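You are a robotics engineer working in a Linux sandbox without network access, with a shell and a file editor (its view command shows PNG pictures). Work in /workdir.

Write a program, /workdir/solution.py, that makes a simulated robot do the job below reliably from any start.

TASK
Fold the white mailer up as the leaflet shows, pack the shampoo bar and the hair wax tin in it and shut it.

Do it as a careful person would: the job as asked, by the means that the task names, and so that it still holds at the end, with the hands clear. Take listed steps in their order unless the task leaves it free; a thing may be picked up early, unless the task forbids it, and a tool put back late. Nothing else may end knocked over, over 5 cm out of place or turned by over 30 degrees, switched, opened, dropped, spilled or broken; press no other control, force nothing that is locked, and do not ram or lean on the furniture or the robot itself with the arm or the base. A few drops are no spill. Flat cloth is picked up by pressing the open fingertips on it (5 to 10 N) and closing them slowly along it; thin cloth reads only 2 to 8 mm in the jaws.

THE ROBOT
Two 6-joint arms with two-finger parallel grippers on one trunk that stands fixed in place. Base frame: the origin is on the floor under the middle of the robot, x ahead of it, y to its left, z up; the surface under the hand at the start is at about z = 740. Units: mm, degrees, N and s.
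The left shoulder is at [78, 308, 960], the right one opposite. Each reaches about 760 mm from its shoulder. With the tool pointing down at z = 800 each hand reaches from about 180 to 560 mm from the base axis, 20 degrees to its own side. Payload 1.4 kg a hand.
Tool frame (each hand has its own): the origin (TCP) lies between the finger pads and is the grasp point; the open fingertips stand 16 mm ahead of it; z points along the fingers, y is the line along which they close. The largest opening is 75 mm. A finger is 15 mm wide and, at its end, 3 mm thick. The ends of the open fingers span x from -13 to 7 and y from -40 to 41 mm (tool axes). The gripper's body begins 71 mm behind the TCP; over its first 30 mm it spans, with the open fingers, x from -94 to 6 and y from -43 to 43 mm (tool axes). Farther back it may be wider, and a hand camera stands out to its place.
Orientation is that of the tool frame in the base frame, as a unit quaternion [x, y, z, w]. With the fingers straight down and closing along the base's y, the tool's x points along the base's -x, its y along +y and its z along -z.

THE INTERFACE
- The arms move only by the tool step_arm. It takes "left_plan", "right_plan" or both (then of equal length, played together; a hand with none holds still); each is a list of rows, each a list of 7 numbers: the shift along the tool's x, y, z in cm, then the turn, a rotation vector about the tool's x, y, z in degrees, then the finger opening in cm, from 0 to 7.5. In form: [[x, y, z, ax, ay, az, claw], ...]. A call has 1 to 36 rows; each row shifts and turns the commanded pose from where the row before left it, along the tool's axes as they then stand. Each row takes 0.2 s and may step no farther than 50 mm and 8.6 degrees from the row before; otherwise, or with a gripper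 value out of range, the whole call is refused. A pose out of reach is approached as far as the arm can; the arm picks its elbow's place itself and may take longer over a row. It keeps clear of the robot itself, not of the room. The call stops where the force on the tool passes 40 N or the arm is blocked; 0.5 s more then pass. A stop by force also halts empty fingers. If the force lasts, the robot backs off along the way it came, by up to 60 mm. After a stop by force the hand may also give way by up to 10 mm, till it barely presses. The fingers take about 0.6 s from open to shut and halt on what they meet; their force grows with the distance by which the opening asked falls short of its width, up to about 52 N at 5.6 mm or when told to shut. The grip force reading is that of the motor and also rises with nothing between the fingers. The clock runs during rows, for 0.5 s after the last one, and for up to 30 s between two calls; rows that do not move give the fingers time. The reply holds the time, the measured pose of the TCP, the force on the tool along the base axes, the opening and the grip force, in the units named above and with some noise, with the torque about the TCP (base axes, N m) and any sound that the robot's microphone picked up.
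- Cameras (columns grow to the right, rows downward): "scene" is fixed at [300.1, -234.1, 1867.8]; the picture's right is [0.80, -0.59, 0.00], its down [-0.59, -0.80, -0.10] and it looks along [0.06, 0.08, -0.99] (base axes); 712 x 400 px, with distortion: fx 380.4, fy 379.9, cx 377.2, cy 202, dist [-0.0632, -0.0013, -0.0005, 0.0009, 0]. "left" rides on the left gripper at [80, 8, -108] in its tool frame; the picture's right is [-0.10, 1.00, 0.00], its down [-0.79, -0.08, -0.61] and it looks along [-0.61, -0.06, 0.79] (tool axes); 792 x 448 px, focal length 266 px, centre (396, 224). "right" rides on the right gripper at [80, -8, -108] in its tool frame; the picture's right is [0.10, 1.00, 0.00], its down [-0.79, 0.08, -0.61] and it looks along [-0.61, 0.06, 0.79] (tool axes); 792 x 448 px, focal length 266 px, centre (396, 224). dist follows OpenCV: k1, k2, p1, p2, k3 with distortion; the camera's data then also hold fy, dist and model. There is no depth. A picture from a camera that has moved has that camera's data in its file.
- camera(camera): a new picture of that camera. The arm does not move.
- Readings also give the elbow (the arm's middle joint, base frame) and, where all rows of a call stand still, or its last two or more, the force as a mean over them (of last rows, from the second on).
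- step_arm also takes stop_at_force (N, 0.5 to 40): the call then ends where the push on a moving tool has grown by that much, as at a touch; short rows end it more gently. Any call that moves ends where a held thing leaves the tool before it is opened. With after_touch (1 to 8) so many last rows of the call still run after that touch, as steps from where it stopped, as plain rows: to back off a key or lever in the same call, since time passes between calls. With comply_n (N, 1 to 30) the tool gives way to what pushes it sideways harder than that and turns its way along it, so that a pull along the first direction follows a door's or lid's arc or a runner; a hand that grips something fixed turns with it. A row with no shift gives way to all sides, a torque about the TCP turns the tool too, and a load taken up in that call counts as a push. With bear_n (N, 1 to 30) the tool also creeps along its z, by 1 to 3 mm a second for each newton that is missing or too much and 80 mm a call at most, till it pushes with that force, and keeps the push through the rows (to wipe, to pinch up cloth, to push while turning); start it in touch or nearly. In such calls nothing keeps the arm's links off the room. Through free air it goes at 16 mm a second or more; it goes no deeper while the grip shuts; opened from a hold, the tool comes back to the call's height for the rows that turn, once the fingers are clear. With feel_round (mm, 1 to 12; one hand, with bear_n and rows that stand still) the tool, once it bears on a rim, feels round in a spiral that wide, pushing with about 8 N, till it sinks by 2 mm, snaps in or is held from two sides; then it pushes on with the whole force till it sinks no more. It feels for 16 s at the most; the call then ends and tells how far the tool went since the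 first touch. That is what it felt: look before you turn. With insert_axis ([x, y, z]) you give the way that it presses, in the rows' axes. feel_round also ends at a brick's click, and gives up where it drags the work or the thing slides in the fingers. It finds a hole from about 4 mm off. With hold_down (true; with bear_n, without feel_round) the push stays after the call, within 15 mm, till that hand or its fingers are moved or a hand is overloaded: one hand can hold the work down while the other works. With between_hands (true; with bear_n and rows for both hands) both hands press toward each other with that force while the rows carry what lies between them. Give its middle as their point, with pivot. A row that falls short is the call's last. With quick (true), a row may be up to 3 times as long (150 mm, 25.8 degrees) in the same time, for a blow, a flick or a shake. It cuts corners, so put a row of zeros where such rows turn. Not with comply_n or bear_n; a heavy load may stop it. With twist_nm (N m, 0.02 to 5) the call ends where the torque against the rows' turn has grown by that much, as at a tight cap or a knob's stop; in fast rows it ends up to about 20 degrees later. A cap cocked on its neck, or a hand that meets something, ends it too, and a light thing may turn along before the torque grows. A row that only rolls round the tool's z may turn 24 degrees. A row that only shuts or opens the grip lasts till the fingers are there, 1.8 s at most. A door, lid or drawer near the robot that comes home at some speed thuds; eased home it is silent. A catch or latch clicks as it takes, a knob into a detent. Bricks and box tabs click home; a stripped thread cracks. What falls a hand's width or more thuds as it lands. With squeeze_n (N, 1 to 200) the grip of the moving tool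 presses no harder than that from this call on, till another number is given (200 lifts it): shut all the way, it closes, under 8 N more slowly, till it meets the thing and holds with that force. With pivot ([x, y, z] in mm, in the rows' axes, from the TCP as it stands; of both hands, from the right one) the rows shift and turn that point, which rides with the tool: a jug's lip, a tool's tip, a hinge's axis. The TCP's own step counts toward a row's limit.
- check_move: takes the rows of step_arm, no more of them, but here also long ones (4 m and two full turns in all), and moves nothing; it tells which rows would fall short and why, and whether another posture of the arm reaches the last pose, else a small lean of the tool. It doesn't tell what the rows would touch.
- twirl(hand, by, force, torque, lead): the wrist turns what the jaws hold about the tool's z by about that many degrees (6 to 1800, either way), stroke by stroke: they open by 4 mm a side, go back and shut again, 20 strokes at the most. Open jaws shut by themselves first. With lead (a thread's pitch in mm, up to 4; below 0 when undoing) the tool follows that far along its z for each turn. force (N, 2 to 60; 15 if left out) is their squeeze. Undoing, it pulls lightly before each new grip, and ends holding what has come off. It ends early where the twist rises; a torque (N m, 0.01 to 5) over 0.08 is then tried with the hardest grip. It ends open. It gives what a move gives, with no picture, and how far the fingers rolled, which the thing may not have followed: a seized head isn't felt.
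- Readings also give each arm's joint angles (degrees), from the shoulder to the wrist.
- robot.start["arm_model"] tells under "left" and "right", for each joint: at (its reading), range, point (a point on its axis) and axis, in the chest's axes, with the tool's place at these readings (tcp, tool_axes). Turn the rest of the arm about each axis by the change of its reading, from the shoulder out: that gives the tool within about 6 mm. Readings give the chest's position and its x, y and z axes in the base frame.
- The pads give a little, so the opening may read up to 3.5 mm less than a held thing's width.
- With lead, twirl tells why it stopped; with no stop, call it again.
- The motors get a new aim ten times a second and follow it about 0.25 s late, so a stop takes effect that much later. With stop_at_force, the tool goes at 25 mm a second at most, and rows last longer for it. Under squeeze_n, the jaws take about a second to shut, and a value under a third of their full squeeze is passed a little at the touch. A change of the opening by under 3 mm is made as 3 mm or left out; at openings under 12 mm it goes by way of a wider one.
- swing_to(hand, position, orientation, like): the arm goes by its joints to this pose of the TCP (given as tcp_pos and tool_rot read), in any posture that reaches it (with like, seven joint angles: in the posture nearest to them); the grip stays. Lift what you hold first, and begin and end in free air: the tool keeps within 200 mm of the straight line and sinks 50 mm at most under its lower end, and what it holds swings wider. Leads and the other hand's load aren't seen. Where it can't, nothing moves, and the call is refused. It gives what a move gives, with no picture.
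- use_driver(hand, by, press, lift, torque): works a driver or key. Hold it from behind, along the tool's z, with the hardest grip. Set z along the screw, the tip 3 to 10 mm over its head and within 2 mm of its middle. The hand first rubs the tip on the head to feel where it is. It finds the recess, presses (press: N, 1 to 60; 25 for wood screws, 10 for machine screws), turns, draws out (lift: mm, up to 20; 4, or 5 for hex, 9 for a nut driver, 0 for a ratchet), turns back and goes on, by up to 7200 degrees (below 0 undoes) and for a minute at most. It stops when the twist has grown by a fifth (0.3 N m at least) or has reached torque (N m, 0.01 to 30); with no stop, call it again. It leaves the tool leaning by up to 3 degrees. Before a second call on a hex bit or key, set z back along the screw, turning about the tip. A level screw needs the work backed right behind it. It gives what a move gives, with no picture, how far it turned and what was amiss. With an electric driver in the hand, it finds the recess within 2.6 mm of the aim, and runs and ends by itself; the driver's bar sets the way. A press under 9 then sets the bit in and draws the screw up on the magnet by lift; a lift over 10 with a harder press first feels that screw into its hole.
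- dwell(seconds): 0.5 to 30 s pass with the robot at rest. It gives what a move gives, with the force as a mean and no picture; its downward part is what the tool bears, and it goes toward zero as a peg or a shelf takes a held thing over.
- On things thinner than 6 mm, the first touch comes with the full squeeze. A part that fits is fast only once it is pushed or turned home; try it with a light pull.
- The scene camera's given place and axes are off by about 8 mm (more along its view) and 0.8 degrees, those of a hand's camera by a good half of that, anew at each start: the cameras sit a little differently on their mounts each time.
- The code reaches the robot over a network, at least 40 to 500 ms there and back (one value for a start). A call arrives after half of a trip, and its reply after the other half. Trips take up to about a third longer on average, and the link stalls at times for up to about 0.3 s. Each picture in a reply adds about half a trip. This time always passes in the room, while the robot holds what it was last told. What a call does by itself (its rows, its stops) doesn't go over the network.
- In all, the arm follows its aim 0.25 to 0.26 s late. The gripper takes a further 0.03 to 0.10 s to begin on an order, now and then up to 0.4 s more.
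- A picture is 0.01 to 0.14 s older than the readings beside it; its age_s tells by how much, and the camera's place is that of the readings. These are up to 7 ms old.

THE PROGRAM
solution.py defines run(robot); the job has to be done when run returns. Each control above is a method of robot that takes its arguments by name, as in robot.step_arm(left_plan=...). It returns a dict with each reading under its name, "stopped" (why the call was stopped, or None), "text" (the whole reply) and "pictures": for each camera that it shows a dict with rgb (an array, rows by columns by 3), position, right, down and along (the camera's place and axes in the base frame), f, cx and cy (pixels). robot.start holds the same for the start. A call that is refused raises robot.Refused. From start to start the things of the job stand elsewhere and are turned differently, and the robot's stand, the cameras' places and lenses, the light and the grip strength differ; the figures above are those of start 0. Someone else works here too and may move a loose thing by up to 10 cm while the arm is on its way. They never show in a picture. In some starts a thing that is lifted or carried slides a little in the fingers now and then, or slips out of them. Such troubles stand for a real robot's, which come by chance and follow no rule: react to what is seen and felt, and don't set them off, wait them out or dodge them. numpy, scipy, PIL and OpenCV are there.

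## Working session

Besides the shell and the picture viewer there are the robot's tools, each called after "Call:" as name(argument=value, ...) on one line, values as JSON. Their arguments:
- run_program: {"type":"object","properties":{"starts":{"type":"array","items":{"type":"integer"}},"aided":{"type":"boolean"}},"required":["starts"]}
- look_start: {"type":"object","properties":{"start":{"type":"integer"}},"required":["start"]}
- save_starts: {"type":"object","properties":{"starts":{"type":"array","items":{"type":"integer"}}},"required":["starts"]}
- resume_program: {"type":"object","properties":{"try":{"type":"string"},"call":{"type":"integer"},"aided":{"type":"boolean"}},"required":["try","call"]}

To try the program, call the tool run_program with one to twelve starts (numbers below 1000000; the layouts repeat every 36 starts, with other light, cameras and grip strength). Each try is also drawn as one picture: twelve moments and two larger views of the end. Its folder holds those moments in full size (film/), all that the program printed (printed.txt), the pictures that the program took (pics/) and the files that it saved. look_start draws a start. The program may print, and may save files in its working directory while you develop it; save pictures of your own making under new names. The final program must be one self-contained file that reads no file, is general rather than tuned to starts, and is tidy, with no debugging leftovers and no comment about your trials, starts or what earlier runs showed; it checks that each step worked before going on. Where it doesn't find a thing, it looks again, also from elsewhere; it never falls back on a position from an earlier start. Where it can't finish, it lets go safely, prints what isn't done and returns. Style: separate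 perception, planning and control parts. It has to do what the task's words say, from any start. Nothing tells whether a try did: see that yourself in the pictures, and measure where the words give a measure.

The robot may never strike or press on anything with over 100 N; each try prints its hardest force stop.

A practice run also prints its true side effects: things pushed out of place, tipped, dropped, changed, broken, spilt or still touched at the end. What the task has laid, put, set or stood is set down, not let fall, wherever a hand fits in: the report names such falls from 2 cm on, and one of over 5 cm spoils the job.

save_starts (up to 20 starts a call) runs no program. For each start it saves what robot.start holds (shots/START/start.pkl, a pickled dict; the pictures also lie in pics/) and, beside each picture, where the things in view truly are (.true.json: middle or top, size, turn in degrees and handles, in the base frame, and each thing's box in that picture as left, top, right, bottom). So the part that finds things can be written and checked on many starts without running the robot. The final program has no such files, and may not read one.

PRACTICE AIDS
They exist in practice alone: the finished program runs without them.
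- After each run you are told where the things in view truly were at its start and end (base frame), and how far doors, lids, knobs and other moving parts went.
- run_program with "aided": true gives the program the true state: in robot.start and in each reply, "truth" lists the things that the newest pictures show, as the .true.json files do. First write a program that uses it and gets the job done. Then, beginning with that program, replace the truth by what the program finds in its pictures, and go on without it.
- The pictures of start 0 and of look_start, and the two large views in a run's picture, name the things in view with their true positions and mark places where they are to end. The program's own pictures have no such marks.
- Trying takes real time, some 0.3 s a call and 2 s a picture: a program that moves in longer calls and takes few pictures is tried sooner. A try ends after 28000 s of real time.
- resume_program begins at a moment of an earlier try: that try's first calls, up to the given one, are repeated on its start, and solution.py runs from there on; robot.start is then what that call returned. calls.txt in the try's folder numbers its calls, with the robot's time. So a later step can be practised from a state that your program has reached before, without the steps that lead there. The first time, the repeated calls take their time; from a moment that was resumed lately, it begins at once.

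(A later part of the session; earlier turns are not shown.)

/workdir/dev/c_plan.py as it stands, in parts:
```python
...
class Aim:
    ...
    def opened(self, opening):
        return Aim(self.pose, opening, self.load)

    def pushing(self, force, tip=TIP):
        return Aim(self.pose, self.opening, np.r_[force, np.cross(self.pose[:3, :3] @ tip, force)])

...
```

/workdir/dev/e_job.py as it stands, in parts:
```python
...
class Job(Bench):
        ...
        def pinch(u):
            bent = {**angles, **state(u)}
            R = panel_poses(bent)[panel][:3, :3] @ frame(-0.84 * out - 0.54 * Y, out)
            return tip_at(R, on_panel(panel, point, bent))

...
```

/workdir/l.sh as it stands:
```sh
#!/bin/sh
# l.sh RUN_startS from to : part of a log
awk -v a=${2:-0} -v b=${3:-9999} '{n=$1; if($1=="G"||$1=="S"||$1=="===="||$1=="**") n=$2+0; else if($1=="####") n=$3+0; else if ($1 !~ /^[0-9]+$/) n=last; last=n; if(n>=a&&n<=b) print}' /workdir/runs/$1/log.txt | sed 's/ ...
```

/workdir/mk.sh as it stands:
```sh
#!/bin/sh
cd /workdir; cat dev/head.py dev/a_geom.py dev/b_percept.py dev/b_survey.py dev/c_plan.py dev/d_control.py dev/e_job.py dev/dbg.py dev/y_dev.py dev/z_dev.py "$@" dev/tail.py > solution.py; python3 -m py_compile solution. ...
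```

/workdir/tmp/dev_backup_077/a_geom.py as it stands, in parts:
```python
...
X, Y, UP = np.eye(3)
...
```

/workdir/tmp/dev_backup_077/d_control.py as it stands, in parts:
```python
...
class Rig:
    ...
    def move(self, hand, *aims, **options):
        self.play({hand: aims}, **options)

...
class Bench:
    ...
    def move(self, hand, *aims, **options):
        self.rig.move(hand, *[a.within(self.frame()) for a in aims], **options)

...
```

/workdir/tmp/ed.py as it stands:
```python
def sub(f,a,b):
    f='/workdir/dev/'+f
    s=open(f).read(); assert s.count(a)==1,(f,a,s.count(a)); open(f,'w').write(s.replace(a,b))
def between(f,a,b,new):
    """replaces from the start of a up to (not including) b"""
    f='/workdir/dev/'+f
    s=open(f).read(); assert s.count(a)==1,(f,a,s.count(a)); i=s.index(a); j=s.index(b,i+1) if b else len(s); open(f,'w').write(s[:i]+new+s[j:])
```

Call:
resume_program(try="077_start15", call=250, aided=true)

```text
start 15: the program ran to its end; ended at 469 s after 5 calls; force stops 0; side effects: order box front is still touched; order box left side is still touched; order box left inner is still touched; picture: runs/080_start15/film.png
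truly, at the start (base frame, mm): white mailer middle [325.0, -92.0, 741.0], turned -145.0 degrees; shampoo bar middle [371.0, 112.0, 750.0], turned 48.0 degrees; white mailer inside top [328.0, -96.0, 743.0], turned -145.0 degrees; hair wax tin middle [407.0, -410.0, 749.0], turned -80.0 degrees; white mailer front wall middle [279.0, -25.0, 741.0], turned to 0.0 degrees (shut 90.0, open 0.0); white mailer left front ear middle [364.0, 32.0, 741.0], turned to -0.0 degrees (shut 90.0, open 0.0); white mailer right front ear middle [195.0, -84.0, 741.0], turned to -0.0 degrees (shut 90.0, open 0.0); white mailer left outer wall middle [419.0, -28.0, 741.0], turned to -0.0 degrees (shut 90.0, open 0.0); white mailer left wall top middle [447.0, -9.0, 741.0], turned to -0.0 degrees (shut 90.0, open 0.0); white mailer left inner wall middle [474.0, 10.0, 741.0], turned to -0.0 degrees (shut 90.0, open 0.0); white mailer right outer wall middle [231.0, -157.0, 741.0], turned to -0.0 degrees (shut 90.0, open 0.0); white mailer back wall middle [372.0, -160.0, 741.0], turned to -0.0 degrees (shut 90.0, open 0.0); white mailer left back ear middle [455.0, -101.0, 741.0], turned to 0.0 degrees (shut 90.0, open 0.0); white mailer right wall top middle [204.0, -176.0, 741.0], turned to -0.0 degrees (shut 90.0, open 0.0); white mailer right inner wall middle [176.0, -195.0, 741.0], turned to -0.0 degrees (shut 90.0, open 0.0); white mailer right back ear middle [287.0, -217.0, 741.0], turned to 0.0 degrees (shut 90.0, open 0.0)
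truly, at the end (base frame, mm): white mailer middle [405.0, 1.0, 741.0], turned -90.0 degrees; shampoo bar middle [490.0, 465.0, 750.0], turned 2.0 degrees; white mailer inside top [409.0, 1.0, 743.0], turned -90.0 degrees; hair wax tin middle [495.0, -456.0, 749.0], turned -80.0 degrees; white mailer left inner wall middle [404.0, 78.0, 774.0], turned to 104.9 degrees (shut 90.0, open 0.0); white mailer left outer wall middle [404.0, 84.0, 772.0], turned to 90.4 degrees (shut 90.0, open 0.0); white mailer left wall top middle [404.0, 81.0, 803.0], turned to 75.3 degrees (shut 90.0, open 0.0); white mailer left front ear middle [375.0, 81.0, 770.0], turned to 90.0 degrees (shut 90.0, open 0.0); white mailer left back ear middle [436.0, 81.0, 772.0], turned to 90.0 degrees (shut 90.0, open 0.0); white mailer front wall middle [353.0, 1.0, 772.0], turned to 90.2 degrees (shut 90.0, open 0.0); white mailer right front ear middle [352.0, -102.0, 771.0], turned to -4.7 degrees (shut 90.0, open 0.0); white mailer left lid wing middle [455.0, 96.0, 852.0], turned to 1.3 degrees (shut 90.0, open 0.0); white mailer right outer wall middle [406.0, -113.0, 742.0], turned to 0.9 degrees (shut 90.0, open 0.0); white mailer back wall middle [459.0, 2.0, 772.0], turned to 85.5 degrees (shut 90.0, open 0.0); white mailer lid middle [457.0, 2.0, 852.0], turned to 9.7 degrees (shut 90.0, open 0.0); white mailer right wall top middle [406.0, -147.0, 743.0], turned to 1.2 degrees (shut 90.0, open 0.0)
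truly, parts that move: white mailer front wall turns from 90 (shut) to 0 (open) degrees: 0 at the start, 0 to 90.5 on the way, 90.2 at the end; white mailer left front ear turns from 90 (shut) to 0 (open) degrees: -0 at the start, -4.8 to 164.4 on the way, 90 at the end; white mailer right front ear turns from 90 (shut) to 0 (open) degrees: -0 at the start, -4.8 to -0 on the way, -4.7 at the end; white mailer left outer wall turns from 90 (shut) to 0 (open) degrees: -0 at the start, -0 to 90.5 on the way, 90.4 at the end; white mailer left wall top turns from 90 (shut) to 0 (open) degrees: -0 at the start, -0 to 97.7 on the way, 75.3 at the end; white mailer left inner wall turns from 90 (shut) to 0 (open) degrees: -0 at the start, -0 to 114.1 on the way, 104.9 at the end; white mailer right outer wall turns from 90 (shut) to 0 (open) degrees: -0 at the start, -0 to 4.1 on the way, 0.9 at the end; white mailer back wall turns from 90 (shut) to 0 (open) degrees: -0 at the start, -0 to 86 on the way, 85.5 at the end
start [0. 0. 0.] [-1.4, 2.1, 2.3] 9.0 25.9 [90.3, 70.9, 109.2]  None
(0, 1.3, [0, 0, 0]) [0.1 0.1 0. ] [-2.3, 2.8, 1.8] 12.8 0.1 [89.8, 69.7, 108.7]  None
(7, 0, [0, 0, 0]) [ 0.2  0.  -1. ] [-0.8, 1.4, 0.4] 9.0 8.3 [90.3, 69.7, 110.3]  None
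(0, 0, [-2, 0, -4]) [-0.1 -0.6 -1.1] [0.6, 1.3, 3.6] 9.0 8.3 [90.4, 69.9, 110.1]  None
(0, 0, [-2, 0, -4]) [-0.2 -0.8 -1.4] [-0.7, 1.2, 4.9] 9.3 8.3 [90.4, 70.5, 109.5]  None
(0, 0, [-2, 0, -4]) [-0.3 -0.7 -2.4] [-1.6, 0.5, 7.9] 9.3 9.4 [90.4, 75.3, 104.9]  None
```

```bash
cd /workdir && python3 - <<'E'
exec(open('/workdir/tmp/ed.py').read())
between('e_job.py', "        squeeze = 7\n", "    def press_wall", '''        for squeeze, push in ((7, 13), (13, 24), (9, 26), (20, 31)):
            self.move(hand, pinch, pinch.opened(13.5), rest=2)
            self.move(hand, pinch, squeeze_n=squeeze, rest=4)
            self.move(hand, pinch.pushing(-push * UP), rest=1)
            if self.rig.clicked:
                return

''')
E
./mk.sh; echo '{"troubles": 4, "minutes": 70}' > tmp/plan.json
```

```text
(no output)
```

Call:
run_program(starts=[18,8,20,27,31,25,3,10], aided=true)

```text
start 18: the program ran to its end; ended at 476 s after 261 calls; force stops 1, the hardest at 40 N; side effects: order box is still touched; picture: runs/081_start18/film.png
truly, at the start (base frame, mm): white mailer middle [359.0, 124.0, 741.0], turned 80.0 degrees; shampoo bar middle [252.0, 315.0, 750.0], turned -173.0 degrees; white mailer inside top [355.0, 125.0, 743.0], turned 80.0 degrees; hair wax tin middle [348.0, -280.0, 749.0], turned -12.0 degrees; white mailer left inner wall middle [328.0, -54.0, 741.0], turned to -0.0 degrees (shut 90.0, open 0.0); white mailer left wall top middle [334.0, -22.0, 741.0], turned to -0.0 degrees (shut 90.0, open 0.0); white mailer left back ear middle [262.0, 37.0, 741.0], turned to 0.0 degrees (shut 90.0, open 0.0); white mailer back wall middle [279.0, 138.0, 741.0], turned to -0.0 degrees (shut 90.0, open 0.0); white mailer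 left outer wall middle [339.0, 12.0, 741.0], turned to -0.0 degrees (shut 90.0, open 0.0); white mailer right back ear middle [298.0, 239.0, 741.0], turned to 0.0 degrees (shut 90.0, open 0.0); white mailer lid middle [199.0, 152.0, 741.0], turned to -0.0 degrees (shut 90.0, open 0.0); white mailer right lid wing middle [216.0, 245.0, 741.0], turned to 0.0 degrees (shut 90.0, open 0.0); white mailer right outer wall middle [379.0, 236.0, 741.0], turned to -0.0 degrees (shut 90.0, open 0.0); white mailer left lid wing middle [183.0, 60.0, 741.0], turned to 0.0 degrees (shut 90.0, open 0.0); white mailer right wall top middle [385.0, 270.0, 741.0], turned to -0.0 degrees (shut 90.0, open 0.0); white mailer left front ear middle [421.0, 9.0, 741.0], turned to -0.0 degrees (shut 90.0, open 0.0)
truly, at the end (base frame, mm): white mailer middle [401.0, 5.0, 741.0], turned 4.0 degrees; shampoo bar middle [364.0, 457.0, 750.0], turned -180.0 degrees; white mailer inside top [401.0, 9.0, 743.0], turned 4.0 degrees; hair wax tin middle [479.0, -462.0, 749.0], turned -11.0 degrees; white mailer front wall middle [407.0, -76.0, 742.0], turned to 0.8 degrees (shut 90.0, open 0.0); white mailer back wall middle [395.0, 87.0, 746.0], turned to 7.6 degrees (shut 90.0, open 0.0); white mailer lid middle [389.0, 161.0, 773.0], turned to 20.1 degrees (shut 90.0, open 0.0); white mailer right front ear middle [510.0, -67.0, 742.0], turned to 0.0 degrees (shut 90.0, open 0.0); white mailer left front ear middle [305.0, -83.0, 742.0], turned to 0.0 degrees (shut 90.0, open 0.0); white mailer right back ear middle [497.0, 93.0, 745.0], turned to 0.0 degrees (shut 90.0, open 0.0); white mailer left back ear middle [293.0, 77.0, 745.0], turned to 0.0 degrees (shut 90.0, open 0.0); white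 mailer right lid wing middle [483.0, 168.0, 773.0], turned to -0.0 degrees (shut 90.0, open 0.0); white mailer left lid wing middle [295.0, 154.0, 773.0], turned to -0.0 degrees (shut 90.0, open 0.0); white mailer right outer wall middle [515.0, 14.0, 742.0], turned to 0.0 degrees (shut 90.0, open 0.0); white mailer left outer wall middle [287.0, -4.0, 742.0], turned to 0.0 degrees (shut 90.0, open 0.0); white mailer tuck flap middle [384.0, 228.0, 809.0], turned to 1.1 degrees (shut 90.0, open 0.0)
truly, parts that move: white mailer left inner wall turns from 90 (shut) to 0 (open) degrees: -0 at the start, -0 to -0 on the way, -0 at the end; white mailer left wall top turns from 90 (shut) to 0 (open) degrees: -0 at the start, -0 to -0 on the way, -0 at the end; white mailer left back ear turns from 90 (shut) to 0 (open) degrees: 0 at the start, 0 to 0 on the way, 0 at the end; white mailer back wall turns from 90 (shut) to 0 (open) degrees: -0 at the start, -0 to 11 on the way, 7.6 at the end; white mailer left outer wall turns from 90 (shut) to 0 (open) degrees: -0 at the start, -0 to 0.1 on the way, 0 at the end; white mailer right back ear turns from 90 (shut) to 0 (open) degrees: 0 at the start, 0 to 0 on the way, 0 at the end; white mailer lid turns from 90 (shut) to 0 (open) degrees: -0 at the start, -0 to 41.3 on the way, 20.1 at the end; white mailer right lid wing turns from 90 (shut) to 0 (open) degrees: 0 at the start, 0 to 0 on the way, -0 at the end
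Trouble when trying to raise the back wall: stopped in row 9 (left hand): the force on the tool passed its limit at 40 N (the readings are from after the stop); the commanded pose is now the measured one.
Trouble when trying to raise the back wall: the back wall does not stand.
Trouble when trying to raise the back wall: the back wall does not stand.
Trouble when trying to raise the back wall: the back wall does not stand.
Trouble when trying to raise the back wall: the back wall does not stand.

start 8: the program ran to its end; ended at 1009 s after 577 calls; force stops 1, the hardest at 40 N; side effects: none; picture: runs/081_start8/film.png
truly, at the start (base frame, mm): white mailer middle [409.0, 152.0, 741.0], turned 38.0 degrees; shampoo bar middle [612.0, 349.0, 750.0], turned 52.0 degrees; white mailer inside top [407.0, 155.0, 743.0], turned 38.0 degrees; hair wax tin middle [521.0, -376.0, 749.0], turned -35.0 degrees; white mailer tuck flap middle [263.0, 341.0, 741.0], turned to -0.0 degrees (shut 90.0, open 0.0); white mailer right lid wing middle [384.0, 338.0, 741.0], turned to 0.0 degrees (shut 90.0, open 0.0); white mailer lid middle [310.0, 280.0, 741.0], turned to -0.0 degrees (shut 90.0, open 0.0); white mailer right back ear middle [441.0, 278.0, 741.0], turned to 0.0 degrees (shut 90.0, open 0.0); white mailer left lid wing middle [235.0, 222.0, 741.0], turned to 0.0 degrees (shut 90.0, open 0.0); white mailer back wall middle [359.0, 217.0, 741.0], turned to -0.0 degrees (shut 90.0, open 0.0)
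truly, at the end (base frame, mm): white mailer right wall top middle [408.0, -84.0, 802.0], turned to 94.1 degrees (shut 90.0, open 0.0); white mailer left wall top middle [411.0, 77.0, 802.0], turned to 93.9 degrees (shut 90.0, open 0.0); white mailer right outer wall middle [408.0, -87.0, 772.0], turned to 89.6 degrees (shut 90.0, open 0.0); white mailer right inner wall middle [409.0, -80.0, 772.0], turned to 85.2 degrees (shut 90.0, open 0.0); white mailer right lid wing middle [410.0, -75.0, 778.0], turned to 90.5 degrees (shut 90.0, open 0.0); white mailer left outer wall middle [411.0, 80.0, 772.0], turned to 89.6 degrees (shut 90.0, open 0.0); white mailer left inner wall middle [411.0, 73.0, 772.0], turned to 85.5 degrees (shut 90.0, open 0.0); white mailer left lid wing middle [412.0, 69.0, 778.0], turned to 89.0 degrees (shut 90.0, open 0.0); white mailer lid middle [410.0, -3.0, 800.0], turned to 91.5 degrees (shut 90.0, open 0.0); white mailer front wall middle [358.0, -3.0, 772.0], turned to 89.3 degrees (shut 90.0, open 0.0); white mailer back wall middle [461.0, -4.0, 772.0], turned to 91.1 degrees (shut 90.0, open 0.0)
truly, parts that move: white mailer tuck flap turns from 90 (shut) to 0 (open) degrees: -0 at the start, -1.4 to 120 on the way, 88.1 at the end; white mailer right lid wing turns from 90 (shut) to 0 (open) degrees: 0 at the start, 0 to 153.1 on the way, 90.5 at the end; white mailer lid turns from 90 (shut) to 0 (open) degrees: -0 at the start, -23.5 to 91.5 on the way, 91.5 at the end; white mailer right back ear turns from 90 (shut) to 0 (open) degrees: 0 at the start, -30.3 to 169.9 on the way, 90.5 at the end; white mailer left lid wing turns from 90 (shut) to 0 (open) degrees: 0 at the start, 0 to 142.4 on the way, 89 at the end;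 white mailer back wall turns from 90 (shut) to 0 (open) degrees: -0 at the start, -0 to 147.6 on the way, 91.1 at the end; white mailer left back ear turns from 90 (shut) to 0 (open) degrees: 0 at the start, -30.3 to 165 on the way, 89.4 at the end; white mailer right outer wall turns from 90 (shut) to 0 (open) degrees: -0 at the start, -0 to 90.4 on the way, 89.6 at the end
Trouble when trying to raise the back wall: stopped in row 9 (left hand): the force on the tool passed its limit at 40 N (the readings are from after the stop); the commanded pose is now the measured one.

start 20: the program ran to its end; ended at 926 s after 458 calls; force stops 0; side effects: order box front is still touched; picture: runs/081_start20/film.png
truly, at the start (base frame, mm): white mailer middle [419.0, -194.0, 741.0], turned -75.0 degrees; shampoo bar middle [380.0, 303.0, 750.0], turned 21.0 degrees; white mailer inside top [423.0, -193.0, 743.0], turned -75.0 degrees; hair wax tin middle [358.0, -434.0, 749.0], turned -47.0 degrees; white mailer front wall middle [340.0, -216.0, 741.0], turned to 0.0 degrees (shut 90.0, open 0.0); white mailer right front ear middle [369.0, -314.0, 741.0], turned to -0.0 degrees (shut 90.0, open 0.0); white mailer right outer wall middle [449.0, -304.0, 741.0], turned to -0.0 degrees (shut 90.0, open 0.0); white mailer right wall top middle [458.0, -337.0, 741.0], turned to -0.0 degrees (shut 90.0, open 0.0); white mailer left front ear middle [314.0, -117.0, 741.0], turned to -0.0 degrees (shut 90.0, open 0.0); white mailer right inner wall middle [467.0, -369.0, 741.0], turned to -0.0 degrees (shut 90.0, open 0.0); white mailer right back ear middle [524.0, -272.0, 741.0], turned to 0.0 degrees (shut 90.0, open 0.0); white mailer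 back wall middle [498.0, -172.0, 741.0], turned to -0.0 degrees (shut 90.0, open 0.0); white mailer left outer wall middle [389.0, -84.0, 741.0], turned to -0.0 degrees (shut 90.0, open 0.0); white mailer left wall top middle [380.0, -52.0, 741.0], turned to -0.0 degrees (shut 90.0, open 0.0); white mailer left back ear middle [470.0, -74.0, 741.0], turned to 0.0 degrees (shut 90.0, open 0.0); white mailer left inner wall middle [371.0, -20.0, 741.0], turned to -0.0 degrees (shut 90.0, open 0.0)
truly, at the end (base frame, mm): white mailer middle [410.0, -18.0, 742.0], turned -93.0 degrees; white mailer inside top [414.0, -18.0, 743.0], turned -93.0 degrees; hair wax tin middle [471.0, -467.0, 749.0], turned -17.0 degrees; white mailer front wall middle [359.0, -15.0, 772.0], turned to 90.1 degrees (shut 90.0, open 0.0); white mailer right front ear middle [353.0, -117.0, 771.0], turned to -1.0 degrees (shut 90.0, open 0.0); white mailer left wall top middle [417.0, 111.0, 784.0], turned to 63.3 degrees (shut 90.0, open 0.0); white mailer right outer wall middle [404.0, -131.0, 742.0], turned to 0.8 degrees (shut 90.0, open 0.0); white mailer left outer wall middle [416.0, 89.0, 761.0], turned to 40.0 degrees (shut 90.0, open 0.0); white mailer back wall middle [465.0, -20.0, 772.0], turned to 84.1 degrees (shut 90.0, open 0.0); white mailer left inner wall middle [416.0, 86.0, 803.0], turned to 44.3 degrees (shut 90.0, open 0.0); white mailer right back ear middle [461.0, -123.0, 770.0], turned to -6.4 degrees (shut 90.0, open 0.0); white mailer right lid wing middle [461.0, -115.0, 852.0], turned to -0.3 degrees (shut 90.0, open 0.0); white mailer left front ear middle [386.0, 64.0, 771.0], turned to 89.3 degrees (shut 90.0, open 0.0); white mailer lid middle [465.0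, -21.0, 852.0], turned to 8.6 degrees (shut 90.0, open 0.0); white mailer left back ear middle [446.0, 61.0, 773.0], turned to 89.6 degrees (shut 90.0, open 0.0); white mailer right inner wall middle [400.0, -198.0, 744.0], turned to 0.2 degrees (shut 90.0, open 0.0)
truly, parts that move: white mailer front wall turns from 90 (shut) to 0 (open) degrees: 0 at the start, 0 to 141 on the way, 90.1 at the end; white mailer right front ear turns from 90 (shut) to 0 (open) degrees: -0 at the start, -12.8 to -0 on the way, -1 at the end; white mailer right outer wall turns from 90 (shut) to 0 (open) degrees: -0 at the start, -0 to 3 on the way, 0.8 at the end; white mailer right wall top turns from 90 (shut) to 0 (open) degrees: -0 at the start, -0 to 1.2 on the way, 1.2 at the end; white mailer left front ear turns from 90 (shut) to 0 (open) degrees: -0 at the start, -12.8 to 162.9 on the way, 89.3 at the end; white mailer right inner wall turns from 90 (shut) to 0 (open) degrees: -0 at the start, -0 to 0.2 on the way, 0.2 at the end; white mailer right back ear turns from 90 (shut) to 0 (open) degrees: 0 at the start, -17.8 to 0 on the way, -6.4 at the end; white mailer back wall turns from 90 (shut) to 0 (open) degrees: -0 at the start, -0 to 142.8 on the way, 84.1 at the end
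Trouble when trying to fold the left wall: the left wall is not locked.
Trouble when trying to fold the left wall: the mailer does not look as it should.
Trouble when trying to fold the left wall: the mailer does not look as it should.
Trouble when trying to fold the left wall: the mailer does not look as it should.
Trouble when trying to fold the left wall: the mailer does not look as it should.

start 27: the program ran to its end; ended at 953 s after 541 calls; force stops 0; side effects: none; picture: runs/081_start27/film.png
truly, at the start (base frame, mm): white mailer middle [559.0, -45.0, 741.0], turned 83.0 degrees; shampoo bar middle [530.0, 269.0, 750.0], turned -105.0 degrees; white mailer inside top [555.0, -45.0, 743.0], turned 83.0 degrees; hair wax tin middle [461.0, -325.0, 749.0], turned 76.0 degrees; white mailer left lid wing middle [387.0, -121.0, 741.0], turned to 0.0 degrees (shut 90.0, open 0.0); white mailer left back ear middle [468.0, -138.0, 741.0], turned to 0.0 degrees (shut 90.0, open 0.0); white mailer lid middle [398.0, -27.0, 741.0], turned to -0.0 degrees (shut 90.0, open 0.0); white mailer tuck flap middle [322.0, -18.0, 741.0], turned to -0.0 degrees (shut 90.0, open 0.0); white mailer back wall middle [478.0, -36.0, 741.0], turned to -0.0 degrees (shut 90.0, open 0.0); white mailer left wall top middle [543.0, -192.0, 741.0], turned to -0.0 degrees (shut 90.0, open 0.0); white mailer left outer wall middle [546.0, -159.0, 741.0], turned to -0.0 degrees (shut 90.0, open 0.0); white mailer left inner wall middle [539.0, -225.0, 741.0], turned to -0.0 degrees (shut 90.0, open 0.0); white mailer right lid wing middle [409.0, 67.0, 741.0], turned to 0.0 degrees (shut 90.0, open 0.0); white mailer right back ear middle [491.0, 66.0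, 741.0], turned to 0.0 degrees (shut 90.0, open 0.0); white mailer left front ear middle [628.0, -156.0, 741.0], turned to -0.0 degrees (shut 90.0, open 0.0); white mailer front wall middle [640.0, -55.0, 741.0], turned to 0.0 degrees (shut 90.0, open 0.0)
truly, at the end (base frame, mm): white mailer right wall top middle [412.0, -83.0, 802.0], turned to 94.0 degrees (shut 90.0, open 0.0); white mailer left wall top middle [410.0, 77.0, 802.0], turned to 94.0 degrees (shut 90.0, open 0.0); white mailer right outer wall middle [412.0, -87.0, 772.0], turned to 89.6 degrees (shut 90.0, open 0.0); white mailer right inner wall middle [412.0, -80.0, 772.0], turned to 85.3 degrees (shut 90.0, open 0.0); white mailer right lid wing middle [413.0, -76.0, 778.0], turned to 89.0 degrees (shut 90.0, open 0.0); white mailer left outer wall middle [410.0, 80.0, 772.0], turned to 89.6 degrees (shut 90.0, open 0.0); white mailer left inner wall middle [410.0, 73.0, 772.0], turned to 85.3 degrees (shut 90.0, open 0.0); white mailer left lid wing middle [412.0, 69.0, 778.0], turned to 89.0 degrees (shut 90.0, open 0.0); white mailer lid middle [412.0, -3.0, 800.0], turned to 91.5 degrees (shut 90.0, open 0.0); white mailer front wall middle [359.0, -4.0, 772.0], turned to 89.3 degrees (shut 90.0, open 0.0); white mailer back wall middle [462.0, -3.0, 772.0], turned to 91.1 degrees (shut 90.0, open 0.0)
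truly, parts that move: white mailer left lid wing turns from 90 (shut) to 0 (open) degrees: 0 at the start, 0 to 145.2 on the way, 89 at the end; white mailer left back ear turns from 90 (shut) to 0 (open) degrees: 0 at the start, -24.9 to 161.8 on the way, 89.4 at the end; white mailer lid turns from 90 (shut) to 0 (open) degrees: -0 at the start, -21 to 91.5 on the way, 91.5 at the end; white mailer tuck flap turns from 90 (shut) to 0 (open) degrees: -0 at the start, -1.1 to 117.2 on the way, 88.1 at the end; white mailer back wall turns from 90 (shut) to 0 (open) degrees: -0 at the start, -0 to 145.4 on the way, 91.1 at the end; white mailer left wall top turns from 90 (shut) to 0 (open) degrees: -0 at the start, -0 to 98.7 on the way, 94 at the end; white mailer left outer wall turns from 90 (shut) to 0 (open) degrees: -0 at the start, -0 to 90.4 on the way, 89.6 at the end; white mailer left inner wall turns from 90 (shut) to 0 (open) degrees: -0 at the start, -0 to 114.4 on the way, 85.3 at the end

start 31: the program ran to its end; ended at 959 s after 534 calls; force stops 1, the hardest at 40 N; side effects: none; picture: runs/081_start31/film.png
truly, at the start (base frame, mm): white mailer middle [338.0, 152.0, 741.0], turned -131.0 degrees; shampoo bar middle [404.0, 411.0, 750.0], turned 132.0 degrees; white mailer inside top [341.0, 149.0, 743.0], turned -131.0 degrees; hair wax tin middle [399.0, -132.0, 749.0], turned 10.0 degrees; white mailer right wall top middle [242.0, 40.0, 741.0], turned to -0.0 degrees (shut 90.0, open 0.0); white mailer right inner wall middle [220.0, 15.0, 741.0], turned to -0.0 degrees (shut 90.0, open 0.0); white mailer right outer wall middle [264.0, 65.0, 741.0], turned to -0.0 degrees (shut 90.0, open 0.0); white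 mailer right back ear middle [332.0, 21.0, 741.0], turned to 0.0 degrees (shut 90.0, open 0.0); white mailer right lid wing middle [400.0, -26.0, 741.0], turned to 0.0 degrees (shut 90.0, open 0.0); white mailer right front ear middle [210.0, 126.0, 741.0], turned to -0.0 degrees (shut 90.0, open 0.0); white mailer left front ear middle [344.0, 282.0, 741.0], turned to -0.0 degrees (shut 90.0, open 0.0); white mailer front wall middle [276.0, 205.0, 741.0], turned to 0.0 degrees (shut 90.0, open 0.0); white mailer back wall middle [400.0, 98.0, 741.0], turned to -0.0 degrees (shut 90.0, open 0.0); white mailer left outer wall middle [412.0, 238.0, 741.0], turned to -0.0 degrees (shut 90.0, open 0.0); white mailer lid middle [461.0, 46.0, 741.0], turned to -0.0 degrees (shut 90.0, open 0.0); white mailer left wall top middle [434.0, 264.0, 741.0], turned to -0.0 degrees (shut 90.0, open 0.0)
truly, at the end (base frame, mm): white mailer right wall top middle [427.0, -84.0, 802.0], turned to 94.1 degrees (shut 90.0, open 0.0); white mailer left wall top middle [430.0, 77.0, 803.0], turned to 85.7 degrees (shut 90.0, open 0.0); white mailer right outer wall middle [426.0, -87.0, 772.0], turned to 89.6 degrees (shut 90.0, open 0.0); white mailer right inner wall middle [427.0, -80.0, 772.0], turned to 85.2 degrees (shut 90.0, open 0.0); white mailer left outer wall middle [431.0, 80.0, 772.0], turned to 89.6 degrees (shut 90.0, open 0.0); white mailer right lid wing middle [428.0, -76.0, 778.0], turned to 89.8 degrees (shut 90.0, open 0.0); white mailer left inner wall middle [430.0, 73.0, 773.0], turned to 93.6 degrees (shut 90.0, open 0.0); white mailer left lid wing middle [432.0, 69.0, 778.0], turned to 89.0 degrees (shut 90.0, open 0.0); white mailer lid middle [429.0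, -4.0, 800.0], turned to 91.5 degrees (shut 90.0, open 0.0); white mailer front wall middle [377.0, -2.0, 772.0], turned to 89.3 degrees (shut 90.0, open 0.0); white mailer back wall middle [479.0, -5.0, 772.0], turned to 91.1 degrees (shut 90.0, open 0.0)
truly, parts that move: white mailer right wall top turns from 90 (shut) to 0 (open) degrees: -0 at the start, -0 to 99 on the way, 94.1 at the end; white mailer right inner wall turns from 90 (shut) to 0 (open) degrees: -0 at the start, -0 to 109.5 on the way, 85.2 at the end; white mailer right outer wall turns from 90 (shut) to 0 (open) degrees: -0 at the start, -0 to 90.4 on the way, 89.6 at the end; white mailer right back ear turns from 90 (shut) to 0 (open) degrees: 0 at the start, -22 to 167.3 on the way, 90.1 at the end; white mailer right lid wing turns from 90 (shut) to 0 (open) degrees: 0 at the start, -0.3 to 151.9 on the way, 89.8 at the end; white mailer right front ear turns from 90 (shut) to 0 (open) degrees: -0 at the start, -12.8 to 164.4 on the way, 89.9 at the end; white mailer left front ear turns from 90 (shut) to 0 (open) degrees: -0 at the start, -12.8 to 164.8 on the way, 89.5 at the end; white mailer front wall turns from 90 (shut) to 0 (open) degrees: 0 at the start, 0 to 141 on the way, 89.3 at the end
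Trouble when trying to raise the back wall: stopped in row 9 (right hand): the force on the tool passed its limit at 40 N (the readings are from after the stop); the commanded pose is now the measured one.

start 25: the program ran to its end; ended at 997 s after 522 calls; force stops 0; side effects: none; picture: runs/081_start25/film.png
truly, at the start (base frame, mm): white mailer middle [420.0, -5.0, 741.0], turned 30.0 degrees; shampoo bar middle [601.0, 261.0, 750.0], turned -72.0 degrees; white mailer inside top [418.0, -1.0, 743.0], turned 30.0 degrees; hair wax tin middle [477.0, -329.0, 749.0], turned 31.0 degrees; white mailer tuck flap middle [300.0, 202.0, 741.0], turned to -0.0 degrees (shut 90.0, open 0.0); white mailer right lid wing middle [420.0, 183.0, 741.0], turned to 0.0 degrees (shut 90.0, open 0.0); white mailer lid middle [338.0, 136.0, 741.0], turned to -0.0 degrees (shut 90.0, open 0.0)
truly, at the end (base frame, mm): white mailer right wall top middle [412.0, -87.0, 803.0], turned to 86.8 degrees (shut 90.0, open 0.0); white mailer left wall top middle [413.0, 73.0, 802.0], turned to 93.9 degrees (shut 90.0, open 0.0); white mailer right outer wall middle [412.0, -91.0, 772.0], turned to 89.6 degrees (shut 90.0, open 0.0); white mailer right inner wall middle [412.0, -84.0, 773.0], turned to 92.5 degrees (shut 90.0, open 0.0); white mailer right lid wing middle [413.0, -80.0, 778.0], turned to 89.0 degrees (shut 90.0, open 0.0); white mailer left outer wall middle [413.0, 76.0, 772.0], turned to 89.6 degrees (shut 90.0, open 0.0); white mailer left inner wall middle [413.0, 69.0, 772.0], turned to 85.4 degrees (shut 90.0, open 0.0); white mailer left lid wing middle [414.0, 65.0, 778.0], turned to 89.0 degrees (shut 90.0, open 0.0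); white mailer lid middle [413.0, -7.0, 800.0], turned to 91.5 degrees (shut 90.0, open 0.0); white mailer front wall middle [360.0, -7.0, 772.0], turned to 89.3 degrees (shut 90.0, open 0.0); white mailer back wall middle [463.0, -7.0, 772.0], turned to 91.1 degrees (shut 90.0, open 0.0)
truly, parts that move: white mailer tuck flap turns from 90 (shut) to 0 (open) degrees: -0 at the start, -1.8 to 112.8 on the way, 88.1 at the end; white mailer right lid wing turns from 90 (shut) to 0 (open) degrees: 0 at the start, -0.8 to 148.4 on the way, 89 at the end; white mailer lid turns from 90 (shut) to 0 (open) degrees: -0 at the start, -22.2 to 91.5 on the way, 91.5 at the end; white mailer left front ear turns from 90 (shut) to 0 (open) degrees: -0 at the start, -19 to 164.8 on the way, 89.4 at the end; white mailer left inner wall turns from 90 (shut) to 0 (open) degrees: -0 at the start, -0 to 114.9 on the way, 85.4 at the end; white mailer right back ear turns from 90 (shut) to 0 (open) degrees: 0 at the start, -24 to 164.9 on the way, 89.6 at the end; white mailer left lid wing turns from 90 (shut) to 0 (open) degrees: 0 at the start, 0 to 147.8 on the way, 89 at the end; white mailer left wall top turns from 90 (shut) to 0 (open) degrees: -0 at the start, -0 to 98.7 on the way, 93.9 at the end

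start 3: the program ran to its end; ended at 1119 s after 551 calls; force stops 0; side effects: none; picture: runs/081_start3/film.png
truly, at the start (base frame, mm): white mailer middle [510.0, 78.0, 741.0], turned 71.0 degrees; shampoo bar middle [416.0, 330.0, 750.0], turned 156.0 degrees; white mailer inside top [506.0, 79.0, 743.0], turned 71.0 degrees; hair wax tin middle [341.0, -192.0, 749.0], turned -88.0 degrees; white mailer right lid wing middle [386.0, 219.0, 741.0], turned to 0.0 degrees (shut 90.0, open 0.0); white mailer lid middle [356.0, 130.0, 741.0], turned to -0.0 degrees (shut 90.0, open 0.0); white mailer tuck flap middle [283.0, 154.0, 741.0], turned to -0.0 degrees (shut 90.0, open 0.0); white mailer right back ear middle [466.0, 200.0, 741.0], turned to 0.0 degrees (shut 90.0, open 0.0); white mailer back wall middle [432.0, 104.0, 741.0], turned to -0.0 degrees (shut 90.0, open 0.0); white mailer left lid wing middle [325.0, 40.0, 741.0], turned to 0.0 degrees (shut 90.0, open 0.0); white mailer right outer wall middle [546.0, 186.0, 741.0], turned to -0.0 degrees (shut 90.0, open 0.0); white mailer right wall top middle [557.0, 218.0, 741.0], turned to -0.0 degrees (shut 90.0, open 0.0); white mailer right inner wall middle [567.0, 249.0, 741.0], turned to -0.0 degrees (shut 90.0, open 0.0); white mailer left back ear middle [400.0, 6.0, 741.0], turned to 0.0 degrees (shut 90.0, open 0.0); white mailer left inner wall middle [452.0, -94.0, 741.0], turned to -0.0 degrees (shut 90.0, open 0.0); white mailer left wall top middle [462.0, -63.0, 741.0], turned to -0.0 degrees (shut 90.0, open 0.0)
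truly, at the end (base frame, mm): white mailer right wall top middle [424.0, -80.0, 802.0], turned to 94.0 degrees (shut 90.0, open 0.0); white mailer left wall top middle [420.0, 80.0, 802.0], turned to 92.0 degrees (shut 90.0, open 0.0); white mailer right outer wall middle [424.0, -83.0, 772.0], turned to 89.6 degrees (shut 90.0, open 0.0); white mailer left outer wall middle [420.0, 84.0, 772.0], turned to 89.6 degrees (shut 90.0, open 0.0); white mailer right inner wall middle [424.0, -76.0, 772.0], turned to 85.3 degrees (shut 90.0, open 0.0); white mailer right lid wing middle [425.0, -72.0, 778.0], turned to 89.1 degrees (shut 90.0, open 0.0); white mailer left inner wall middle [420.0, 77.0, 773.0], turned to 87.3 degrees (shut 90.0, open 0.0); white mailer left lid wing middle [422.0, 73.0, 778.0], turned to 89.0 degrees (shut 90.0, open 0.0); white mailer lid middle [422.0, 0.0, 800.0], turned to 91.5 degrees (shut 90.0, open 0.0); white mailer front wall middle [370.0, -1.0, 772.0], turned to 89.3 degrees (shut 90.0, open 0.0); white mailer back wall middle [473.0, 2.0, 772.0], turned to 91.1 degrees (shut 90.0, open 0.0)
truly, parts that move: white mailer right lid wing turns from 90 (shut) to 0 (open) degrees: 0 at the start, -1.6 to 150.4 on the way, 89.1 at the end; white mailer lid turns from 90 (shut) to 0 (open) degrees: -0 at the start, -21.6 to 91.5 on the way, 91.5 at the end; white mailer tuck flap turns from 90 (shut) to 0 (open) degrees: -0 at the start, -2.1 to 111.4 on the way, 88.1 at the end; white mailer right back ear turns from 90 (shut) to 0 (open) degrees: 0 at the start, -20.3 to 167.5 on the way, 90 at the end; white mailer back wall turns from 90 (shut) to 0 (open) degrees: -0 at the start, -0 to 143.7 on the way, 91.1 at the end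; white mailer left lid wing turns from 90 (shut) to 0 (open) degrees: 0 at the start, 0 to 148.1 on the way, 89 at the end; white mailer right outer wall turns from 90 (shut) to 0 (open) degrees: -0 at the start, -0 to 90.5 on the way, 89.6 at the end; white mailer right wall top turns from 90 (shut) to 0 (open) degrees: -0 at the start, -0 to 98.6 on the way, 94 at the end

start 10: the program ran to its end; ended at 991 s after 532 calls; force stops 0; side effects: none; picture: runs/081_start10/film.png
truly, at the start (base frame, mm): white mailer middle [439.0, -51.0, 741.0], turned 27.0 degrees; shampoo bar middle [548.0, 186.0, 750.0], turned -29.0 degrees; white mailer inside top [438.0, -48.0, 743.0], turned 27.0 degrees; hair wax tin middle [406.0, -292.0, 749.0], turned 165.0 degrees; white mailer left inner wall middle [279.0, -134.0, 741.0], turned to -0.0 degrees (shut 90.0, open 0.0); white mailer left wall top middle [308.0, -119.0, 741.0], turned to -0.0 degrees (shut 90.0, open 0.0); white mailer left outer wall middle [338.0, -103.0, 741.0], turned to -0.0 degrees (shut 90.0, open 0.0); white mailer left front ear middle [385.0, -170.0, 741.0], turned to -0.0 degrees (shut 90.0, open 0.0); white mailer left back ear middle [311.0, -27.0, 741.0], turned to 0.0 degrees (shut 90.0, open 0.0); white mailer front wall middle [477.0, -124.0, 741.0], turned to 0.0 degrees (shut 90.0, open 0.0); white mailer left lid wing middle [281.0, 50.0, 741.0], turned to 0.0 degrees (shut 90.0, open 0.0); white mailer back wall middle [402.0, 22.0, 741.0], turned to -0.0 degrees (shut 90.0, open 0.0); white mailer lid middle [365.0, 93.0, 741.0], turned to -0.0 degrees (shut 90.0, open 0.0); white mailer right front ear middle [567.0, -76.0, 741.0], turned to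 -0.0 degrees (shut 90.0, open 0.0); white mailer tuck flap middle [330.0, 161.0, 741.0], turned to -0.0 degrees (shut 90.0, open 0.0); white mailer right outer wall middle [541.0, 1.0, 741.0], turned to -0.0 degrees (shut 90.0, open 0.0)
truly, at the end (base frame, mm): white mailer right wall top middle [417.0, -87.0, 803.0], turned to 89.5 degrees (shut 90.0, open 0.0); white mailer right outer wall middle [417.0, -91.0, 772.0], turned to 89.6 degrees (shut 90.0, open 0.0); white mailer left wall top middle [415.0, 73.0, 802.0], turned to 93.9 degrees (shut 90.0, open 0.0); white mailer right inner wall middle [417.0, -84.0, 773.0], turned to 89.8 degrees (shut 90.0, open 0.0); white mailer right lid wing middle [419.0, -80.0, 778.0], turned to 89.0 degrees (shut 90.0, open 0.0); white mailer left outer wall middle [415.0, 76.0, 772.0], turned to 89.6 degrees (shut 90.0, open 0.0); white mailer left inner wall middle [415.0, 69.0, 772.0], turned to 85.4 degrees (shut 90.0, open 0.0); white mailer left lid wing middle [417.0, 65.0, 778.0], turned to 89.0 degrees (shut 90.0, open 0.0); white mailer lid middle [417.0, -7.0, 800.0], turned to 91.5 degrees (shut 90.0, open 0.0); white mailer front wall middle [365.0, -8.0, 772.0], turned to 89.3 degrees (shut 90.0, open 0.0); white mailer back wall middle [467.0, -7.0, 772.0], turned to 91.1 degrees (shut 90.0, open 0.0)
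truly, parts that move: white mailer left inner wall turns from 90 (shut) to 0 (open) degrees: -0 at the start, -0 to 111.7 on the way, 85.4 at the end; white mailer left wall top turns from 90 (shut) to 0 (open) degrees: -0 at the start, -0 to 98.5 on the way, 93.9 at the end; white mailer left outer wall turns from 90 (shut) to 0 (open) degrees: -0 at the start, -0 to 90.5 on the way, 89.6 at the end; white mailer left front ear turns from 90 (shut) to 0 (open) degrees: -0 at the start, -11 to 163.9 on the way, 89.4 at the end; white mailer left back ear turns from 90 (shut) to 0 (open) degrees: 0 at the start, -27.9 to 163.9 on the way, 89.4 at the end; white mailer front wall turns from 90 (shut) to 0 (open) degrees: 0 at the start, 0 to 140.2 on the way, 89.3 at the end; white mailer left lid wing turns from 90 (shut) to 0 (open) degrees: 0 at the start, 0 to 146.3 on the way, 89 at the end; white mailer back wall turns from 90 (shut) to 0 (open) degrees: -0 at the start, -0 to 146.6 on the way, 91.1 at the end
```

```bash
cd /workdir; for s in 18 8 31; do echo "== $s"; n=$(grep -m1 "TROUBLE" runs/081_start$s/log.txt | awk '{print $3}'); ./l.sh 081_start$s $((n-17)) $((n+3)) | cut -c1-190; done
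```

```text
== 18
  G 102-102 prise:1614 l 0.89/120 0.1s B[403 9 5] err[0.6 5.1 -0.4] 
103 t145 prise:1614 l[-3 239 14] d[-3 0 -3] F[-5 1 2] w69
104 t146 prise:1614 l[2 240 17] d[2 1 1] F[-2 -1 0] w69
105 t147 prise:1614 l[-1 239 17] d[-1 0 1] F[-2 0 1] w69
106 t148 prise:1614 l[0 238 17] d[0 -1 1] F[0 0 0] w69
107 t151 prise:1615 l[0 230 4] d[0 -1 0] F[-4 4 2] w69
108 t157 prise:1625 l[5 161 115] d[5 -24 -7] F[-4 3 0] w69 | lid=4
109 t162 prise:1626 l[-1 250 22] d[-1 -1 -2] F[6 -1 -4] w69
  G 110-110 prise:1627 l 0.89/130 0.1s B[403 10 5] err[1.0 6.3 -0.3] 
111 t164 prise:1614 l[-1 238 15] d[-1 -1 -1] F[0 0 1] w69
  G 112-112 prise:1614 l 0.89/124 0.1s B[403 9 5] err[0.6 5.2 -0.4] 
113 t165 prise:1614 l[-1 239 15] d[-1 0 -1] F[-1 1 0] w69
114 t166 prise:1614 l[1 238 16] d[1 -1 0] F[2 -1 0] w69
115 t169 prise:1615 l[1 228 4] d[1 -3 0] F[-3 5 2] w69
116 t175 prise:1625 l[3 171 116] d[3 -14 -5] F[-9 9 0] w69 | tuck=6 lid=41 back=11
117 t180 prise:1626 l[-1 250 22] d[-1 -1 -2] F[2 -2 -3] w69 | tuck=0 lid=12 back=-0
  G 118-118 prise:1627 l 0.90/126 0.1s B[403 10 5] err[1.0 6.5 -0.2] 
   !! STOP stopped in row 9 (left hand): the force on the tool passed its limit at 40 N (the readings are from after the stop); the commanded pose is now the measured one
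119 t183 get_under:1634 l[0 285 17] d[0 5 10] F[3 3 -2] w39
#### TROUBLE 119 Trouble('stopped in row 9 (left hand): the force on the tool passed its limit at 40 N (the readings are from after the stop); the commanded pose is now the measured one')
120 t184 withdraw:1320 l[0 285 17] d[0 0 0] F[-3 -1 1] w39
121 t185 withdraw:1320 l[1 282 22] d[0 -3 5] F[0 0 2] w55
122 t186 withdraw:1320 l[1 285 47] d[1 0 -1] F[0 0 0] w55
== 8
101 t138 hold:1358 r[-1 -25 15] d[-1 0 0] F[2 1 0] w0
102 t142 hold:1359 r[-1 -28 -1] d[-1 -3 -4] F[-1 -2 24] w0
103 t145 prise:1614 l[2 235 15] d[2 -4 -1] F[0 0 1] w72
  G 104-104 prise:1614 l 0.91/123 0.1s B[410 8 3] err[5.2 -1.2 -1.0] 
105 t146 prise:1614 l[0 237 16] d[0 -2 -1] F[-1 0 0] w72
106 t147 prise:1614 l[0 239 16] d[0 0 0] F[-1 0 1] w72
107 t150 prise:1615 l[1 230 5] d[1 -1 1] F[-2 5 2] w69
108 t156 prise:1625 l[5 163 114] d[5 -22 -7] F[-3 2 -1] w69
109 t161 prise:1626 l[0 251 23] d[0 0 -1] F[-1 -1 -1] w69
  G 110-110 prise:1627 l 0.92/138 0.1s B[411 10 3] err[4.8 0.5 -0.8] 
111 t162 prise:1614 l[2 241 16] d[2 2 0] F[-2 0 1] w69
  G 112-112 prise:1614 l 0.91/128 0.1s B[411 8 3] err[4.5 -0.7 -0.9] 
113 t164 prise:1614 l[1 239 17] d[1 0 0] F[-1 1 1] w69
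114 t167 prise:1615 l[0 229 5] d[0 -2 1] F[-1 6 2] w69
115 t173 prise:1625 l[1 172 117] d[1 -13 -4] F[-8 10 1] w69 | tuck=6 lid=41 back=10
116 t178 prise:1626 l[0 251 25] d[0 0 1] F[7 -2 -2] w69 | tuck=0 lid=12 back=-0
  G 117-117 prise:1627 l 0.91/129 0.1s B[411 10 3] err[5.2 0.6 -0.8] 
   !! STOP stopped in row 9 (left hand): the force on the tool passed its limit at 40 N (the readings are from after the stop); the commanded pose is now the measured one
118 t181 get_under:1634 l[0 285 19] d[0 5 11] F[0 1 0] w42
#### TROUBLE 118 Trouble('stopped in row 9 (left hand): the force on the tool passed its limit at 40 N (the readings are from after the stop); the commanded pose is now the measured one')
119 t182 withdraw:1320 l[0 286 18] d[0 1 -1] F[-2 0 0] w42
120 t183 withdraw:1320 l[0 282 24] d[1 -3 6] F[2 1 2] w58
121 t184 withdraw:1320 l[0 284 49] d[0 -1 0] F[4 2 -2] w58
== 31
90 t133 calibrate:1457 r[39 56 60] d[0 0 0] F[3 3 0] w75
  G 91-91 calibrate:1458 r 0.96/184 0.1s B[405 5 -179] err[-10.7 1.0 -0.1] 
92 t135 calibrate:1459 r[80 346 182] d[-1 2 2] F[-1 0 0] w75
==== 92 t135 raise the back wall
93 t139 hold:1358 l[-2 -25 16] d[-2 0 1] F[5 -1 5] w24
  G 94-94 hold:1358 l 0.97/106 0.1s B[406 4 -179] err[-10.3 0.9 -0.2] 
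95 t140 hold:1358 l[-1 -25 15] d[-1 0 0] F[-5 1 -2] w0
96 t144 hold:1359 l[3 -29 -3] d[3 -4 -6] F[-1 -1 22] w0
97 t147 prise:1614 r[1 237 17] d[1 -2 0] F[0 1 1] w69
  G 98-98 prise:1614 r 0.93/126 0.1s B[405 4 -179] err[-10.6 1.3 -0.0] 
99 t148 prise:1614 r[1 238 15] d[1 -1 -2] F[-1 0 -2] w69
100 t149 prise:1614 r[1 239 15] d[1 1 -2] F[0 0 -2] w69
101 t150 prise:1614 r[0 240 15] d[0 1 -1] F[-1 1 -2] w69
102 t151 prise:1614 r[-1 239 17] d[-1 0 1] F[-3 0 -1] w69
103 t154 prise:1615 r[1 229 5] d[1 -2 0] F[1 5 2] w69
104 t160 prise:1625 r[-4 160 113] d[-4 -25 -8] F[-5 -2 -1] w69 | lid=5
105 t165 prise:1626 r[-1 251 25] d[-1 0 0] F[2 0 1] w69
  G 106-106 prise:1627 r 0.93/139 0.1s B[406 3 -179] err[-10.0 -0.4 -0.1] 
   !! STOP stopped in row 9 (right hand): the force on the tool passed its limit at 40 N (the readings are from after the stop); the commanded pose is now the measured one
107 t168 get_under:1634 r[0 285 18] d[0 5 10] F[1 -1 1] w39
#### TROUBLE 107 Trouble('stopped in row 9 (right hand): the force on the tool passed its limit at 40 N (the readings are from after the stop); the commanded pose is now the measured one')
108 t169 withdraw:1320 l[1 -27 4] d[-2 -2 -4] F[-3 -1 1] w0
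109 t170 withdraw:1320 l[1 -24 10] d[-2 1 2] F[-1 0 3] w16
110 t172 withdraw:1320 l[7 -75 35] d[5 -2 -8] F[-5 1 -3] w16
```

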